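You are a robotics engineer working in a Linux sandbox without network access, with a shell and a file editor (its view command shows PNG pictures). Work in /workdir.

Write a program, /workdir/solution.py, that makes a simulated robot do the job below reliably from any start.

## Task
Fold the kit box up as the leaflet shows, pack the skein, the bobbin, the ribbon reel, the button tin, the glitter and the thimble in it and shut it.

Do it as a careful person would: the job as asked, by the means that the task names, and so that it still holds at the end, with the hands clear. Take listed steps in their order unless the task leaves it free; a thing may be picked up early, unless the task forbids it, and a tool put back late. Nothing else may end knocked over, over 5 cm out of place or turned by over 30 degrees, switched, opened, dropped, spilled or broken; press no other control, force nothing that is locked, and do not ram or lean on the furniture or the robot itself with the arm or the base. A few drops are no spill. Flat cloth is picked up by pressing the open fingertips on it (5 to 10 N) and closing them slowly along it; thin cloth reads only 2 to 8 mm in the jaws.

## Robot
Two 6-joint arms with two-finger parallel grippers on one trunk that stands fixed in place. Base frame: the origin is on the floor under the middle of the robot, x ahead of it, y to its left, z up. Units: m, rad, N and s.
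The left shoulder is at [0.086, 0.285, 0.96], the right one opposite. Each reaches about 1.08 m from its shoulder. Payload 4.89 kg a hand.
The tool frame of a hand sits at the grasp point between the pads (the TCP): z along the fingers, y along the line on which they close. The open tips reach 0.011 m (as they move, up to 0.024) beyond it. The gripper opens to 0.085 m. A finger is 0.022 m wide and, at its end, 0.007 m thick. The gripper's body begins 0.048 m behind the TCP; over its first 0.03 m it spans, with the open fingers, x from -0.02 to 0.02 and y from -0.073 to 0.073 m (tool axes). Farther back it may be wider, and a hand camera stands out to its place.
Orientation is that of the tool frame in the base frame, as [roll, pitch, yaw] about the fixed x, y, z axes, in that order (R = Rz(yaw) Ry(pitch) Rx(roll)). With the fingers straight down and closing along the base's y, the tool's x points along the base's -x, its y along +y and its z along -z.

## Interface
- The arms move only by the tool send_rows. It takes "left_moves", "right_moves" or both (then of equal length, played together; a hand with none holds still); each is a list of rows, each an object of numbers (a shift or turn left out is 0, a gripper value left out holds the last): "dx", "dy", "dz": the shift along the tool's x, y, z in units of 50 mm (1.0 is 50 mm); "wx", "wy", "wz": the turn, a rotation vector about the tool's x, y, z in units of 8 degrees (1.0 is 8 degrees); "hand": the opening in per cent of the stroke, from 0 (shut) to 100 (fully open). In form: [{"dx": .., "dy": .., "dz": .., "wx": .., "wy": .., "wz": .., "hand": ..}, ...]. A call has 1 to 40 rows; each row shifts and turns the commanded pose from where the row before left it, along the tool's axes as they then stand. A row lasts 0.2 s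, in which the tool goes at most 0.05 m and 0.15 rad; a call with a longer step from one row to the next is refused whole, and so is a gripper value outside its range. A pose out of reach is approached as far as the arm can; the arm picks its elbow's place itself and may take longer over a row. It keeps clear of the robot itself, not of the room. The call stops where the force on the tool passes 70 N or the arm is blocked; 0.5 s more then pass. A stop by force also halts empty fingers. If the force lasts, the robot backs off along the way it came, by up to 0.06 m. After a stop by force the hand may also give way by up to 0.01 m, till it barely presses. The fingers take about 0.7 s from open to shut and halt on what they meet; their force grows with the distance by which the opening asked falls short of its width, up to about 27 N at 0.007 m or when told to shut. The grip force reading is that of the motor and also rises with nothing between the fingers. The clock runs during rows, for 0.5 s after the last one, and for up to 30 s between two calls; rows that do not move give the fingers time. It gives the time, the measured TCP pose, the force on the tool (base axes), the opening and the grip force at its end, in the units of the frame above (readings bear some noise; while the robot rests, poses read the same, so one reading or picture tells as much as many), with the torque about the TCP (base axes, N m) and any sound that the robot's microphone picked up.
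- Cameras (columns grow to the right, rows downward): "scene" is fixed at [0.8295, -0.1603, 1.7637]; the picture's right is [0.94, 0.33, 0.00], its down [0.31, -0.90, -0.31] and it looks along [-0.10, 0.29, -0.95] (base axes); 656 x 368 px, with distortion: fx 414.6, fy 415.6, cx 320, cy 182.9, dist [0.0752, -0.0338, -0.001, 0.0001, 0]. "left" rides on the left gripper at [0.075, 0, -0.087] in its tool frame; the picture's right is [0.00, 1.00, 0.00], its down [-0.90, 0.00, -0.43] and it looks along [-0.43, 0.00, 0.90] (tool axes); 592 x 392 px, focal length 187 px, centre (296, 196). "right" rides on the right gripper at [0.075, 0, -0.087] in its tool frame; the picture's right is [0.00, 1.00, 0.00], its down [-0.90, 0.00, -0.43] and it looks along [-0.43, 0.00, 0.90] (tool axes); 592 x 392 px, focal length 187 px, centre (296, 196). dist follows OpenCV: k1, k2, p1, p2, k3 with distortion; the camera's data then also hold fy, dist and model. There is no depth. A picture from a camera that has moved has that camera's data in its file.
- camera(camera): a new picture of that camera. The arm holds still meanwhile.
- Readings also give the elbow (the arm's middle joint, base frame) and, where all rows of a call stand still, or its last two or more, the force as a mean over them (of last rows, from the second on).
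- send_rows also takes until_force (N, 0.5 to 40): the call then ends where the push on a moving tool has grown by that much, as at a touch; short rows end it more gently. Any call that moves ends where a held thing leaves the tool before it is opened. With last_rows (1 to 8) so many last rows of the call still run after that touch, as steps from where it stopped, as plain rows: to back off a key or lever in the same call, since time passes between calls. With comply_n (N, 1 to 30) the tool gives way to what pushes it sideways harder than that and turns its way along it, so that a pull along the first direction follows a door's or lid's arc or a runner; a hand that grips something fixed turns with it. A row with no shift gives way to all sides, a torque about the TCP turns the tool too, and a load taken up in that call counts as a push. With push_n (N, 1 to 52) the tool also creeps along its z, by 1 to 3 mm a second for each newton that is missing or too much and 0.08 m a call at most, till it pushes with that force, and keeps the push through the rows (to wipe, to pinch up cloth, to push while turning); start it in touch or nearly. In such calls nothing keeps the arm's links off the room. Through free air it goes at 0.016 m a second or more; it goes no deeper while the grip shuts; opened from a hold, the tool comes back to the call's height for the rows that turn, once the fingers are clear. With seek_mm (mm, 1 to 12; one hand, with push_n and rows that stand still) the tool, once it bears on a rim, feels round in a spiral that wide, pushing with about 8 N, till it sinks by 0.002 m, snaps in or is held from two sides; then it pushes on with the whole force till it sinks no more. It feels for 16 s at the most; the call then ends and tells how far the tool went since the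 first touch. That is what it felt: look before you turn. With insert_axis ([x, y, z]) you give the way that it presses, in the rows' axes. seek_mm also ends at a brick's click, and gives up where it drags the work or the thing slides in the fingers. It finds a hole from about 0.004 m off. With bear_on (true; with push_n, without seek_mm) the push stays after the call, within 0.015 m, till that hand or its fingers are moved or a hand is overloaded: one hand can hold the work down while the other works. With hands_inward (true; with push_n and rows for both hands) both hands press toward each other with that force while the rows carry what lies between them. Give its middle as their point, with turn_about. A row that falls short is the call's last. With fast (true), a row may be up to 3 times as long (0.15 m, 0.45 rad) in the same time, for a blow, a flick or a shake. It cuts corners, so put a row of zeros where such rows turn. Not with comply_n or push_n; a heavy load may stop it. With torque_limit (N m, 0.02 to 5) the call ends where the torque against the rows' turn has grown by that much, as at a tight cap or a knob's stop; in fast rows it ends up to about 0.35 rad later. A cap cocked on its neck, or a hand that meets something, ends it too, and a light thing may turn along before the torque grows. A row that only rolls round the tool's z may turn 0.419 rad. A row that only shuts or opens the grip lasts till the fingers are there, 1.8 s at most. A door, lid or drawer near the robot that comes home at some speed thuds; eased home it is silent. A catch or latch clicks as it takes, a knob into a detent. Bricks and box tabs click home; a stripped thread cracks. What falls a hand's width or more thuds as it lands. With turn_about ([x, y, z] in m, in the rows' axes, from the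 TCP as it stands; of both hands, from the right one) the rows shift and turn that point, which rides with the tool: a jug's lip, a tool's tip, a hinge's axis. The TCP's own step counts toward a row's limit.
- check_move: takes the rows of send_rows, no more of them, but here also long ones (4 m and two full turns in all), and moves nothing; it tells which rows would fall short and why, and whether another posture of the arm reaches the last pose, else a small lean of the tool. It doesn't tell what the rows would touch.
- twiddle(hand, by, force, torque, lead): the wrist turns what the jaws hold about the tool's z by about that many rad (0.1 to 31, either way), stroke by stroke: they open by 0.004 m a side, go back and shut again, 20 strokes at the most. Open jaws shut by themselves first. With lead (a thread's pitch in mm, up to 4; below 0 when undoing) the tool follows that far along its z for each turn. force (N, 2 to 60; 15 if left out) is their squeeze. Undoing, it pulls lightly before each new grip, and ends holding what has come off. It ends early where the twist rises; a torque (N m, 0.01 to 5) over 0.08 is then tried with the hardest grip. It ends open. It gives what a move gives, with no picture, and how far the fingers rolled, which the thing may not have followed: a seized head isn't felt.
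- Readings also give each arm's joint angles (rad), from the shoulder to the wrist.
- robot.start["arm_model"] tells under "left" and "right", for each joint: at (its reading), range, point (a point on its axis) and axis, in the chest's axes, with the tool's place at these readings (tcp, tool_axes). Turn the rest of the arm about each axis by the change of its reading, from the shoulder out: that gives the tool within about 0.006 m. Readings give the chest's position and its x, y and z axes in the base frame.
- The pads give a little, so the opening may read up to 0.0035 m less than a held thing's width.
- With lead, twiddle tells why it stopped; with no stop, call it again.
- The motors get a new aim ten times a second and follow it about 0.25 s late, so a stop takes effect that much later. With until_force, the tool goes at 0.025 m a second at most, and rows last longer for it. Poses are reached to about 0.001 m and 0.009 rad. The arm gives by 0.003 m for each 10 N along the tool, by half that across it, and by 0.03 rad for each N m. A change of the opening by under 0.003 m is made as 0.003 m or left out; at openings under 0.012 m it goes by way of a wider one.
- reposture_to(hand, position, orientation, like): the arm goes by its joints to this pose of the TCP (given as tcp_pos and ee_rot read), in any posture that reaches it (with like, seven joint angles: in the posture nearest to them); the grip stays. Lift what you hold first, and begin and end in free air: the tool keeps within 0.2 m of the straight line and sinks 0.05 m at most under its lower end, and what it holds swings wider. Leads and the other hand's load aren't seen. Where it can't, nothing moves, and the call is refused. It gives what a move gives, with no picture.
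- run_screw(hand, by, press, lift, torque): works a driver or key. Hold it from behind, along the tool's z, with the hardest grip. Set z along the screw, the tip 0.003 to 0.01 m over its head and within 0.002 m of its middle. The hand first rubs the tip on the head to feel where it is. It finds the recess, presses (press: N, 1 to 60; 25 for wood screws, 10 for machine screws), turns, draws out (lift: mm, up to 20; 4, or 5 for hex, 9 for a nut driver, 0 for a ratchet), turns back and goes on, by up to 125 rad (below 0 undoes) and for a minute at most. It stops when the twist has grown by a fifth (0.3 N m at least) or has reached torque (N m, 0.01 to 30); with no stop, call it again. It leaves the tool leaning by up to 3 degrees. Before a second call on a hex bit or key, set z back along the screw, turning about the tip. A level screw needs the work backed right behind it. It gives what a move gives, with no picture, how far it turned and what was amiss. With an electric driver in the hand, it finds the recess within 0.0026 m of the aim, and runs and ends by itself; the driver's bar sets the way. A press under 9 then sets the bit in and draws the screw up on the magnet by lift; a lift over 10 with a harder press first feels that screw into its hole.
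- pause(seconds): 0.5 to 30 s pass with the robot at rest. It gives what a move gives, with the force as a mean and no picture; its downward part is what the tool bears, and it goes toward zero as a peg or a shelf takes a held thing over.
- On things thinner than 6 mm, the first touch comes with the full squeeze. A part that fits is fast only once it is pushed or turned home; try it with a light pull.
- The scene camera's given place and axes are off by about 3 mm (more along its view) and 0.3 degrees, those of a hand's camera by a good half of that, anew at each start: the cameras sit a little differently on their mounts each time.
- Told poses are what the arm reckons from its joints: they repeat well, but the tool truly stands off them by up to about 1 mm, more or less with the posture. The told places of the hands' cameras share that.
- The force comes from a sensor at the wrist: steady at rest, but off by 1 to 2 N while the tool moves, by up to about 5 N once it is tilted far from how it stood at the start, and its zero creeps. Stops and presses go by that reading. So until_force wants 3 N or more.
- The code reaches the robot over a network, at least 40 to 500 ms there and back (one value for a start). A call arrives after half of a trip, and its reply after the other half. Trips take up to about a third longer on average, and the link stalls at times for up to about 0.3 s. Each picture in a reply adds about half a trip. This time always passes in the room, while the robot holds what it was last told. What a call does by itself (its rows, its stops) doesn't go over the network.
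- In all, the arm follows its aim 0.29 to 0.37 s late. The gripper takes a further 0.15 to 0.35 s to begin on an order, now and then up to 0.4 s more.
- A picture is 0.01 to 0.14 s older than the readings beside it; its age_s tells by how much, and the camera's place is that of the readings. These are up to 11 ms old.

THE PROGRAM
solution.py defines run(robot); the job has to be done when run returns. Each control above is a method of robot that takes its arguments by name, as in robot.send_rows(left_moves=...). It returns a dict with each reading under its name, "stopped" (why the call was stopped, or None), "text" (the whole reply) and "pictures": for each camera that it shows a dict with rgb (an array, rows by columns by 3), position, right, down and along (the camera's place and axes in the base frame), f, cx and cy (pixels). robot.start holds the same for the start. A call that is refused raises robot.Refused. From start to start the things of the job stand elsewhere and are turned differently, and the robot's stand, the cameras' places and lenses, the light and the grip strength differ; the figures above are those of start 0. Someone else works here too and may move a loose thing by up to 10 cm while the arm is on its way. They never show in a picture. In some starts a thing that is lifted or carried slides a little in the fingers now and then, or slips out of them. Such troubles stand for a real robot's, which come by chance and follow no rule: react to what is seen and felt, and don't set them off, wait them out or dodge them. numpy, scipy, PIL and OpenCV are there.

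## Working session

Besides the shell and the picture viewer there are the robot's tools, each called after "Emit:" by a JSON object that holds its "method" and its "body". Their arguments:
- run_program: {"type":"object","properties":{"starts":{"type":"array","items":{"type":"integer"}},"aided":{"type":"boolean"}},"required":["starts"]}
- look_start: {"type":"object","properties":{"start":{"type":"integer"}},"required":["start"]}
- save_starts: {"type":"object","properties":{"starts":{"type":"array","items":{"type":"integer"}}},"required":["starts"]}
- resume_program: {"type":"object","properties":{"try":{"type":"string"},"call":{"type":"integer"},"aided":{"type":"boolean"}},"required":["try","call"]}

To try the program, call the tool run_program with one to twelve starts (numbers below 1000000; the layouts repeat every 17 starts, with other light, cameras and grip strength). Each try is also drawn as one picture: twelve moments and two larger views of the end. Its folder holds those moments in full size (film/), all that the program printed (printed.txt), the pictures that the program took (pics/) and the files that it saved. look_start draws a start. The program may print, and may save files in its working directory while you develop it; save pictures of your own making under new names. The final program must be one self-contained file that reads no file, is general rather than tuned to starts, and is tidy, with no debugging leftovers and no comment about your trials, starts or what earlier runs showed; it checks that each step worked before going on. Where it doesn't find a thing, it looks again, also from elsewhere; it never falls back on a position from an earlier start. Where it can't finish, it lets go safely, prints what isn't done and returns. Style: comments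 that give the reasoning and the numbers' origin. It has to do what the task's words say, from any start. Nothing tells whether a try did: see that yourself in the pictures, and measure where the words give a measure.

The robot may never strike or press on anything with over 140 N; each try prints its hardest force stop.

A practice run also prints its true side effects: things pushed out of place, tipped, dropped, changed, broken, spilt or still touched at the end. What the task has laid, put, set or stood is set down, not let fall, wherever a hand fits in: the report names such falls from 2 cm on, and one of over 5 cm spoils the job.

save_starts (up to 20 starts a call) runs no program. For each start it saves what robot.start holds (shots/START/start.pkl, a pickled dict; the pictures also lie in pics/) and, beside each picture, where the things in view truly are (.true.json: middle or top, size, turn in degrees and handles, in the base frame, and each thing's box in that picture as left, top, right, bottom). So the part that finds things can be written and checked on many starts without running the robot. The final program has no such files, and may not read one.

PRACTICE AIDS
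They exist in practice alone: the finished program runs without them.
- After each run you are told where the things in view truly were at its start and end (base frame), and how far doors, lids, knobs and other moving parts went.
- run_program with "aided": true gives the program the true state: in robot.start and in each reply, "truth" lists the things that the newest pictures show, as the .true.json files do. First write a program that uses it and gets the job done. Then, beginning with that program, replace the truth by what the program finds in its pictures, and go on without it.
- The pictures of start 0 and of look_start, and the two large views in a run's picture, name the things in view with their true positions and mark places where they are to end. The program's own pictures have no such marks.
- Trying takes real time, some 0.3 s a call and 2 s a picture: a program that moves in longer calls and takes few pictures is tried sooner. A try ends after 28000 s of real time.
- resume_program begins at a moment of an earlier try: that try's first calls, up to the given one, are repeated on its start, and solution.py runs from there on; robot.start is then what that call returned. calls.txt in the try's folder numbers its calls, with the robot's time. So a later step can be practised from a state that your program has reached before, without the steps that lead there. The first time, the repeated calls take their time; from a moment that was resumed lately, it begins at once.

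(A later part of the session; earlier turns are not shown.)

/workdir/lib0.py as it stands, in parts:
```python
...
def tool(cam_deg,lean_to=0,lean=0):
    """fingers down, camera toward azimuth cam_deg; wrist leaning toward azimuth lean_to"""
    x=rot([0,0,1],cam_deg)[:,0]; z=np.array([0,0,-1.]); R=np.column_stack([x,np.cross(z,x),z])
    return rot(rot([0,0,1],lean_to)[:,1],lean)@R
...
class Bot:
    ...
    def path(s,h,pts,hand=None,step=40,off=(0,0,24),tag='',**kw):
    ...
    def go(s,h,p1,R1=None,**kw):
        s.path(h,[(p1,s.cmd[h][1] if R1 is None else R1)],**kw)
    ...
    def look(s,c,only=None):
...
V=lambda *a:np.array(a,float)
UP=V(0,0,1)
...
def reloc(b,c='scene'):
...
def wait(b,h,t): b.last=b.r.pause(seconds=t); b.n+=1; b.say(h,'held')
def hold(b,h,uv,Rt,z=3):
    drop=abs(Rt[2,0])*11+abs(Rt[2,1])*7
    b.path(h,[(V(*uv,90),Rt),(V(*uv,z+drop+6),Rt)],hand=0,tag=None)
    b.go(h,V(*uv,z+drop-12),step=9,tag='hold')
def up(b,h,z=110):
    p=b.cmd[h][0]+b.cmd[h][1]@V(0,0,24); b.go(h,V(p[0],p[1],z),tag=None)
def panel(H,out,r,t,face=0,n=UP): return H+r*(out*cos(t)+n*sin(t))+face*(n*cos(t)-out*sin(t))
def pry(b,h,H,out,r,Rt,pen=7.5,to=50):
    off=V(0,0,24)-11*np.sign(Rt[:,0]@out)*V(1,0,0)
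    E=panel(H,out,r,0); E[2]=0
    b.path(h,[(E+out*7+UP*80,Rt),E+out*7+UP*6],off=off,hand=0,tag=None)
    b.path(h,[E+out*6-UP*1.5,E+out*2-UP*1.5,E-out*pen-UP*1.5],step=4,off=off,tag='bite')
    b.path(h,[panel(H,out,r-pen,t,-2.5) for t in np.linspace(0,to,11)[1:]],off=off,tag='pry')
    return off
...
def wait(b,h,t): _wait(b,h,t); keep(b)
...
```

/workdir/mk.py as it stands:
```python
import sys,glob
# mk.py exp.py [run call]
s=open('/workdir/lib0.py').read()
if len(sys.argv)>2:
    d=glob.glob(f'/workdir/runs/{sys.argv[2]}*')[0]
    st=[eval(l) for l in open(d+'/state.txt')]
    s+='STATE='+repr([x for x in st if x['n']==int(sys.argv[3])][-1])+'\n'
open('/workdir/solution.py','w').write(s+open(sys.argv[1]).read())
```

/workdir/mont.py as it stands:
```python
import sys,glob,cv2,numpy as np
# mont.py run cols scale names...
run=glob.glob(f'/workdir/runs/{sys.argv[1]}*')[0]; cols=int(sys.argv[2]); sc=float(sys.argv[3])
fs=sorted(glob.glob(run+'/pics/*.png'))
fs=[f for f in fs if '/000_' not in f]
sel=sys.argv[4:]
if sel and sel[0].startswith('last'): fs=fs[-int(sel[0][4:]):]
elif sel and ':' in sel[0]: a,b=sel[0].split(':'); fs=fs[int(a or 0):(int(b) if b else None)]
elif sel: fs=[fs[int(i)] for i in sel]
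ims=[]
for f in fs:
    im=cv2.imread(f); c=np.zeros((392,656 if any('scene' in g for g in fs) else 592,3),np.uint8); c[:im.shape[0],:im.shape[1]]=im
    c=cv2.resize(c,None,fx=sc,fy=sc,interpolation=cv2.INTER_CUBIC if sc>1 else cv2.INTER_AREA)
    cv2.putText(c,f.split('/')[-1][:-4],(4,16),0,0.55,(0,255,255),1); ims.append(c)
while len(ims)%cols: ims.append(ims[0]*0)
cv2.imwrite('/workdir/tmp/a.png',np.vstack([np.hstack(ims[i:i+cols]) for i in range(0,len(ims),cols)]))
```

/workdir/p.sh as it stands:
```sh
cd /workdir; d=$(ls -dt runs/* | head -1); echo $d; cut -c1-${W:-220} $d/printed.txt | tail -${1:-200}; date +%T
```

Emit:
{"method": "resume_program", "body": {"try": "runs/019_start0", "call": 61, "aided": true}}

```text
start 0: the program ran to its end; ended at 169 s after 28 calls; force stops 0; side effects: none; picture: runs/022_start0/film.png
truly, at the start (base frame, m): kit box middle [0.626, 0.231, 0.741], turned 103.0 degrees; skein middle [1.079, 0.239, 0.756], turned -86.0 degrees; kit box inside top [0.625, 0.231, 0.743], turned 103.0 degrees; bobbin middle [0.88, 0.362, 0.753], turned 143.0 degrees; ribbon reel middle [1.035, 0.065, 0.749], turned 67.0 degrees; button tin middle [0.951, 0.15, 0.75], turned -91.0 degrees; glitter middle [0.825, 0.07, 0.752], turned -24.0 degrees; thimble middle [1.004, 0.141, 0.751], turned 42.0 degrees; leaflet middle [0.735, 0.502, 0.873], turned 2.0 degrees; kit box left back ear middle [0.544, 0.092, 0.741], turned to 0.0 degrees (shut 90.0, open 0.0); kit box right side middle [0.6, 0.345, 0.741], turned to 0.0 degrees (shut 90.0, open 0.0); kit box left lid wing middle [0.433, 0.077, 0.741], turned to 0.0 degrees (shut 90.0, open 0.0); kit box right front ear middle [0.71, 0.371, 0.741], turned to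 -0.0 degrees (shut 90.0, open 0.0); kit box right back ear middle [0.491, 0.32, 0.741], turned to 0.0 degrees (shut 90.0, open 0.0); kit box left side middle [0.653, 0.117, 0.741], turned to 0.0 degrees (shut 90.0, open 0.0); kit box front wall middle [0.736, 0.257, 0.741], turned to -0.0 degrees (shut 90.0, open 0.0)
truly, at the end (base frame, m): kit box middle [0.596, 0.161, 0.742], turned 91.0 degrees; skein middle [1.079, 0.239, 0.756], turned -86.0 degrees; kit box inside top [0.594, 0.161, 0.743], turned 91.0 degrees; bobbin middle [0.88, 0.362, 0.753], turned 143.0 degrees; ribbon reel middle [1.035, 0.065, 0.749], turned 67.0 degrees; button tin middle [0.951, 0.15, 0.75], turned -91.0 degrees; glitter middle [0.825, 0.07, 0.752], turned -24.0 degrees; thimble middle [1.004, 0.141, 0.751], turned 42.0 degrees; kit box inner wall middle [0.676, 0.162, 0.768], turned to 91.7 degrees (shut 90.0, open 0.0); kit box front wall middle [0.683, 0.162, 0.767], turned to 89.4 degrees (shut 90.0, open 0.0); kit box wall top middle [0.679, 0.162, 0.793], turned to 87.4 degrees (shut 90.0, open 0.0); kit box left front ear middle [0.68, 0.099, 0.767], turned to 89.6 degrees (shut 90.0, open 0.0); kit box left side middle [0.597, 0.069, 0.767], turned to 89.1 degrees (shut 90.0, open 0.0); kit box right front ear middle [0.679, 0.224, 0.767], turned to 89.6 degrees (shut 90.0, open 0.0); kit box right side middle [0.595, 0.253, 0.767], turned to 89.1 degrees (shut 90.0, open 0.0); kit box left back ear middle [0.512, 0.096, 0.767], turned to 87.2 degrees (shut 90.0, open 0.0)
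truly, parts that move: kit box left back ear turns from 90 (shut) to 0 (open) degrees: 0 at the start, 0 to 87.2 on the way, 87.2 at the end; kit box right side turns from 90 (shut) to 0 (open) degrees: 0 at the start, 0 to 89.1 on the way, 89.1 at the end; kit box left lid wing turns from 90 (shut) to 0 (open) degrees: 0 at the start, 0 to 0 on the way, 0 at the end; kit box right front ear turns from 90 (shut) to 0 (open) degrees: -0 at the start, -0 to 90 on the way, 89.6 at the end; kit box right back ear turns from 90 (shut) to 0 (open) degrees: 0 at the start, 0 to 92.3 on the way, 92.2 at the end; kit box left side turns from 90 (shut) to 0 (open) degrees: 0 at the start, 0 to 89.1 on the way, 89.1 at the end; kit box front wall turns from 90 (shut) to 0 (open) degrees: -0 at the start, -0 to 90.6 on the way, 89.4 at the end; kit box inner wall turns from 90 (shut) to 0 (open) degrees: 51.8 at the start, 51.8 to 109.1 on the way, 91.7 at the end
4.4  29.1] w 0.0  
65   look left BOX [-0.3  2.9  1. ] y91.0 t0; front wall=91; inner wall=57; wall top=46
66 b65 l tip [59.2 -5.7 13.9] F [-6.5  1.3  5.5] w 0.0  
66  r tip [ 93.3 -10.1  51.8] F [ 6.  -7.6 27.4] w 0.0  
67   look left BOX [-0.3  3.9  1. ] y91.0 t0; front wall=91; inner wall=82; wall top=72
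68 u68 l tip [65.4 -5.8 13.9] F [-7.  -0.1  3.2] w 0.0  
68 u68 r tip [ 88.  -13.9  49.5] F [12.9 -6.  26.1] w 0.0  
69   look left BOX [-0.3  3.9  1. ] y91.0 t0; front wall=91; inner wall=88; wall top=74
70 u73 l tip [68.2 -5.4 14.3] F [-11.6   2.    0.3] w 0.0  
70 u73 r tip [ 85.8 -12.8  49.8] F [14.2 -3.4 25.6] w 0.0  
71   look left BOX [-2.3  4.9  1. ] y91.0 t0; front wall=90; inner wall=93; wall top=75
72 u77 l tip [73.1 -5.4 17.3] F [-12.6   1.4   0.1] w 0.0  
72 u77 r tip [ 86.  -12.7  49.9] F [16.3 -1.7 25. ] w 0.0  
73   look left BOX [-2.3  4.9  1. ] y91.0 t0; front wall=90; inner wall=105; wall top=69
74 u81 l tip [76.  -5.5 18.4] F [-12.7  -0.6  -0.2] w 0.0  
74 u81 r tip [ 85.  -12.6  49.8] F [17.7 -0.5 25. ] w 0.0  
75   look left BOX [-3.3  4.9  1. ] y91.0 t0; front wall=90; inner wall=109; wall top=71
76 u84 l tip [76.1 -5.5 18.4] F [-21.    0.4  -0.5] w 0.0  
76 u84 r tip [ 85.  -12.6  49.8] F [22.7 -0.6 24. ] w 0.0  
77   look left BOX [-3.3  4.9  1. ] y91.0 t0; front wall=90; inner wall=109; wall top=71
78 u87 l tip [76.3 -5.5 18.4] F [-30.8   1.2  -0.2] w 0.0  
78 u87 r tip [ 85.  -12.6  49.8] F [23.3 -0.6 23.7] w 0.0  
79   look left BOX [-3.3  4.9  1. ] y91.0 t0; front wall=90; inner wall=109; wall top=71
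80 u89 l tip [76.9 -5.9 18.3] F [-35.9   1.6   1.4] w 0.0  
80 u89 r tip [ 85.7 -12.9  49.8] F [28.5  0.9 22.6] w 0.0  
81   look left BOX [-2.3  4.9  1. ] y91.0 t0; front wall=90; inner wall=109; wall top=72
82 drag l tip [77.2 -6.1 16. ] F [-24.    1.2  12.9] w 0.0  
82 drag r tip [ 85.5 -13.2  50. ] F [14.5 -2.8 24.2] w 0.0  
83   look left BOX [-2.3  4.9  1. ] y91.0 t0; front wall=90; inner wall=105; wall top=75
84 flat r tip [ 85.7 -11.2  50.9] F [13.4  1.6 26.4] w 0.0  ['heard: click, click']
85   look left BOX [-0.3  4.9  1. ] y91.0 t0; front wall=90; inner wall=97; wall top=84
86 away l tip [54.4 -5.7 16.8] F [-0.8 -0.   0.2] w 0.0  
86 away r tip [ 87.  -11.   50.9] F [-0.9 -1.3 28.7] w 0.0  
87   look left BOX [-0.3  4.9  2. ] y91.0 t0; front wall=90; inner wall=92; wall top=87
88 away r tip [84.3 -5.2 98.2] F [0.8 0.9 0.6] w 0.0  
89   look left BOX [-1.3  4.9  2. ] y91.0 t0; front wall=89; inner wall=92; wall top=87
```

```bash
cd /workdir; W=200 ./p.sh 100 | head -14; python3 mont.py 022 4 0.66 last12
```

```text
runs/022_start0
62 lean l tip [46.8 -5.3 58.3] F [-0.1  0.9  3.8] w 0.0  
63 round r tip [ 93.9 -14.3  74.9] F [  2.  -13.    7.1] w 0.0  
64 press r tip [ 88.1 -15.   51.8] F [  8.7 -14.4  29.1] w 0.0  
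65   look left BOX [-0.3  2.9  1. ] y91.0 t0; front wall=91; inner wall=57; wall top=46
66 b65 l tip [59.2 -5.7 13.9] F [-6.5  1.3  5.5] w 0.0  
66  r tip [ 93.3 -10.1  51.8] F [ 6.  -7.6 27.4] w 0.0  
67   look left BOX [-0.3  3.9  1. ] y91.0 t0; front wall=91; inner wall=82; wall top=72
68 u68 l tip [65.4 -5.8 13.9] F [-7.  -0.1  3.2] w 0.0  
68 u68 r tip [ 88.  -13.9  49.5] F [12.9 -6.  26.1] w 0.0  
69   look left BOX [-0.3  3.9  1. ] y91.0 t0; front wall=91; inner wall=88; wall top=74
70 u73 l tip [68.2 -5.4 14.3] F [-11.6   2.    0.3] w 0.0  
70 u73 r tip [ 85.8 -12.8  49.8] F [14.2 -3.4 25.6] w 0.0  
71   look left BOX [-2.3  4.9  1. ] y91.0 t0; front wall=90; inner wall=93; wall top=75
```

```bash
cd /workdir; cat >> lib0.py <<'EOF'
def flap(b,h,H,out,r,Rt,t1,secs=4):
    off=pry(b,h,H,out,r,Rt,pen=7)
    P=[panel(H,out,r+8,52,-2),panel(H,out,r+10,20)+V(0,0,-4),panel(H,out,r+10,20)*V(1,1,0)+V(0,0,4)]
    rho=r-9
    for t in np.arange(20,t1,7).tolist()+[t1]:
        q=panel(H,out,r,t,-1.5)-UP*(r-rho) if t<90 else panel(H,out,rho,t,-1.5)
        q[2]=max(q[2],4); P.append(q)
    b.path(h,P,off=off,step=20,tag='over'); b.look(h); wait(b,h,secs)
    b.path(h,[panel(H,out,rho,t,-2) for t in np.arange(t1,100,-15)]+[panel(H,out,rho,95,-20),panel(H,out,rho,95,-20)+UP*60],off=off,step=20,tag=None); b.look(h)
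EOF
cat > e.py <<'EOF'
def run(robot):
    b=Bot(robot); b.only=('wing','flap','lid','back')
    b.go(R,[84,-150,150],tag=None); b.path(L,[V(30,0,120),(V(-150,40,150),tool(135,100,20))],tag=None)
    reloc(b,'scene')
    b.go(R,[-235,-170,130],tool(-90),tag=None)
    hold(b,L,(-205,25),tool(80,70,22))
    flap(b,R,V(-235,-87,1.5),V(0,-1,0),42.5,tool(-90),160)
    b.go(R,[-370,-20,100],tool(0),tag=None)
    flap(b,R,V(-301,0,1.5),V(-1,0,0),42.5,tool(0,-90,10),130)
    up(b,L,120); b.go(L,[-235,160,120],tool(90),tag=None)
    b.go(R,[-210,-25,110],tool(-90,-80,22),tag=None)
    hold(b,R,(-210,-20),tool(-90,-80,22))
    flap(b,L,V(-235,87,1.5),V(0,1,0),42.5,tool(90),160)
    up(b,R,130); b.look(R); b.look('scene')
EOF
python3 mk.py e.py 022 89
```

```text
(no output)
```

Emit:
{"method": "resume_program", "body": {"try": "runs/022_start0", "call": 89, "aided": true}}

```text
start 0: the program ran to its end; ended at 252 s after 39 calls; force stops 0; side effects: none; picture: runs/023_start0/film.png
truly, at the start (base frame, m): kit box middle [0.626, 0.231, 0.741], turned 103.0 degrees; skein middle [1.079, 0.239, 0.756], turned -86.0 degrees; kit box inside top [0.625, 0.231, 0.743], turned 103.0 degrees; bobbin middle [0.88, 0.362, 0.753], turned 143.0 degrees; ribbon reel middle [1.035, 0.065, 0.749], turned 67.0 degrees; button tin middle [0.951, 0.15, 0.75], turned -91.0 degrees; glitter middle [0.825, 0.07, 0.752], turned -24.0 degrees; thimble middle [1.004, 0.141, 0.751], turned 42.0 degrees; leaflet middle [0.735, 0.502, 0.873], turned 2.0 degrees; kit box left back ear middle [0.544, 0.092, 0.741], turned to 0.0 degrees (shut 90.0, open 0.0); kit box right side middle [0.6, 0.345, 0.741], turned to 0.0 degrees (shut 90.0, open 0.0); kit box left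 lid wing middle [0.433, 0.077, 0.741], turned to 0.0 degrees (shut 90.0, open 0.0); kit box right front ear middle [0.71, 0.371, 0.741], turned to -0.0 degrees (shut 90.0, open 0.0); kit box right back ear middle [0.491, 0.32, 0.741], turned to 0.0 degrees (shut 90.0, open 0.0); kit box left side middle [0.653, 0.117, 0.741], turned to 0.0 degrees (shut 90.0, open 0.0); kit box front wall middle [0.736, 0.257, 0.741], turned to -0.0 degrees (shut 90.0, open 0.0)
truly, at the end (base frame, m): kit box middle [0.599, 0.161, 0.742], turned 91.0 degrees; skein middle [1.079, 0.239, 0.756], turned -86.0 degrees; kit box inside top [0.597, 0.161, 0.743], turned 91.0 degrees; bobbin middle [0.88, 0.362, 0.753], turned 143.0 degrees; ribbon reel middle [1.035, 0.065, 0.749], turned 67.0 degrees; button tin middle [0.951, 0.15, 0.75], turned -91.0 degrees; glitter middle [0.825, 0.07, 0.752], turned -24.0 degrees; thimble middle [1.004, 0.141, 0.751], turned 42.0 degrees; kit box right lid wing middle [0.375, 0.244, 0.761], turned to 91.6 degrees (shut 90.0, open 0.0); kit box left lid wing middle [0.378, 0.07, 0.761], turned to 89.0 degrees (shut 90.0, open 0.0); kit box lid middle [0.379, 0.158, 0.741], turned to 0.1 degrees (shut 90.0, open 0.0); kit box lid flap middle [0.291, 0.156, 0.762], turned to 71.4 degrees (shut 90.0, open 0.0); kit box left back ear middle [0.515, 0.096, 0.767], turned to 87.2 degrees (shut 90.0, open 0.0); kit box back wall middle [0.486, 0.159, 0.742], turned to -0.1 degrees (shut 90.0, open 0.0); kit box right back ear middle [0.516, 0.223, 0.767], turned to 92.1 degrees (shut 90.0, open 0.0); kit box left side middle [0.6, 0.069, 0.767], turned to 89.1 degrees (shut 90.0, open 0.0)
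truly, parts that move: kit box left back ear turns from 90 (shut) to 0 (open) degrees: 0 at the start, 0 to 87.2 on the way, 87.2 at the end; kit box right side turns from 90 (shut) to 0 (open) degrees: 0 at the start, 0 to 89.1 on the way, 89.1 at the end; kit box left lid wing turns from 90 (shut) to 0 (open) degrees: 0 at the start, 0 to 153.4 on the way, 89 at the end; kit box right front ear turns from 90 (shut) to 0 (open) degrees: -0 at the start, -0 to 89.6 on the way, 89.6 at the end; kit box right back ear turns from 90 (shut) to 0 (open) degrees: 0 at the start, 0 to 92.3 on the way, 92.1 at the end; kit box left side turns from 90 (shut) to 0 (open) degrees: 0 at the start, 0 to 89.1 on the way, 89.1 at the end; kit box front wall turns from 90 (shut) to 0 (open) degrees: -0 at the start, -0 to 90.6 on the way, 89.4 at the end; kit box inner wall turns from 90 (shut) to 0 (open) degrees: 51.8 at the start, 51.8 to 109.1 on the way, 91.7 at the end
92   look scene BOX [-1.3  4.9  2. ] y91.0 t0; left back ear=87; right back ear=92
frame [595.7 160.9] 0.82
95 hold l tip [-205.    26.1    6.1] F [-7.7 -0.7 37.8] w 0.0  
97 bite r tip [-235.4 -128.1   -0.1] F [  0.9 -16.8   6.2] w 0.0  
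98 pry r tip [-235.3 -116.7   28.7] F [ -0.5 -14.2   5.8] w 0.0  
99 over r tip [-234.9  -55.5   17.5] F [ 0.2 -1.4  4.6] w 0.0  
100   look right BOX [0.3 0.1 2. ] y90.0 t0; left back ear=87; left lid wing=153; right back ear=92
101 held r tip [-234.9  -66.4   17.2] F [ 0.2 -0.7  4.1] w 0.0  
103   look right BOX [0.3 0.1 2. ] y90.0 t0; left back ear=87; left lid wing=89; right back ear=92
106 bite r tip [-341.2   -0.9    0.5] F [-15.3  -2.2   5.6] w 0.0  
107 pry r tip [-329.6   -1.    29.3] F [-11.6  -2.9   6.7] w 0.0  
108 over r tip [-280.1    0.1   30.2] F [-1.8  1.   3.5] w 0.0  
109   look right BOX [3.3 0.  2. ] y90.0 t0; left back ear=87; left lid wing=89; lid flap=124; right back ear=92
110 held r tip [-290.9   -0.    30. ] F [-1.3  1.   3.4] w 0.0  
112   look right BOX [3.3 0.  2. ] y90.0 t0; left back ear=87; left lid wing=89; lid flap=71; right back ear=92
117 hold r tip [-209.1  -20.     6.1] F [-3.7 -2.7 25.1] w 0.0  
119 bite l tip [-234.4  129.6   -0.1] F [-1.6 20.9  3. ] w 0.0  
120 pry l tip [-235.   117.9   29.1] F [-4.  16.7  8.6] w 0.0  
121 over l tip [-234.6   56.7   15.3] F [-1.3  1.7  4.1] w 0.0  
122   look left BOX [3.3 0.  2. ] y91.0 t0; left back ear=87; left lid wing=89; lid flap=71; right back ear=92; right lid wing=157
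123 held l tip [-234.6   67.7   15.2] F [-1.   1.4  3.7] w 0.0  
125   look left BOX [3.3 0.  2. ] y91.0 t0; left back ear=87; left lid wing=89; lid flap=71; right back ear=92; right lid wing=92
127   look right BOX [3.3 0.  2. ] y91.0 t0; left back ear=87; left lid wing=89; lid flap=71; right back ear=92; right lid wing=92
128   look scene BOX [3.3 0.  2. ] y91.0 t0; left back ear=87; left lid wing=89; lid flap=71; right back ear=92; right lid wing=92
```

```bash
cd /workdir; W=200 ./p.sh 100 | head -14; python3 mont.py 023 3 0.8 last9
```

```text
runs/023_start0
92   look scene BOX [-1.3  4.9  2. ] y91.0 t0; left back ear=87; right back ear=92
frame [595.7 160.9] 0.82
95 hold l tip [-205.    26.1    6.1] F [-7.7 -0.7 37.8] w 0.0  
97 bite r tip [-235.4 -128.1   -0.1] F [  0.9 -16.8   6.2] w 0.0  
98 pry r tip [-235.3 -116.7   28.7] F [ -0.5 -14.2   5.8] w 0.0  
99 over r tip [-234.9  -55.5   17.5] F [ 0.2 -1.4  4.6] w 0.0  
100   look right BOX [0.3 0.1 2. ] y90.0 t0; left back ear=87; left lid wing=153; right back ear=92
101 held r tip [-234.9  -66.4   17.2] F [ 0.2 -0.7  4.1] w 0.0  
103   look right BOX [0.3 0.1 2. ] y90.0 t0; left back ear=87; left lid wing=89; right back ear=92
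106 bite r tip [-341.2   -0.9    0.5] F [-15.3  -2.2   5.6] w 0.0  
107 pry r tip [-329.6   -1.    29.3] F [-11.6  -2.9   6.7] w 0.0  
108 over r tip [-280.1    0.1   30.2] F [-1.8  1.   3.5] w 0.0  
109   look right BOX [3.3 0.  2. ] y90.0 t0; left back ear=87; left lid wing=89; lid flap=124; right back ear=92
```

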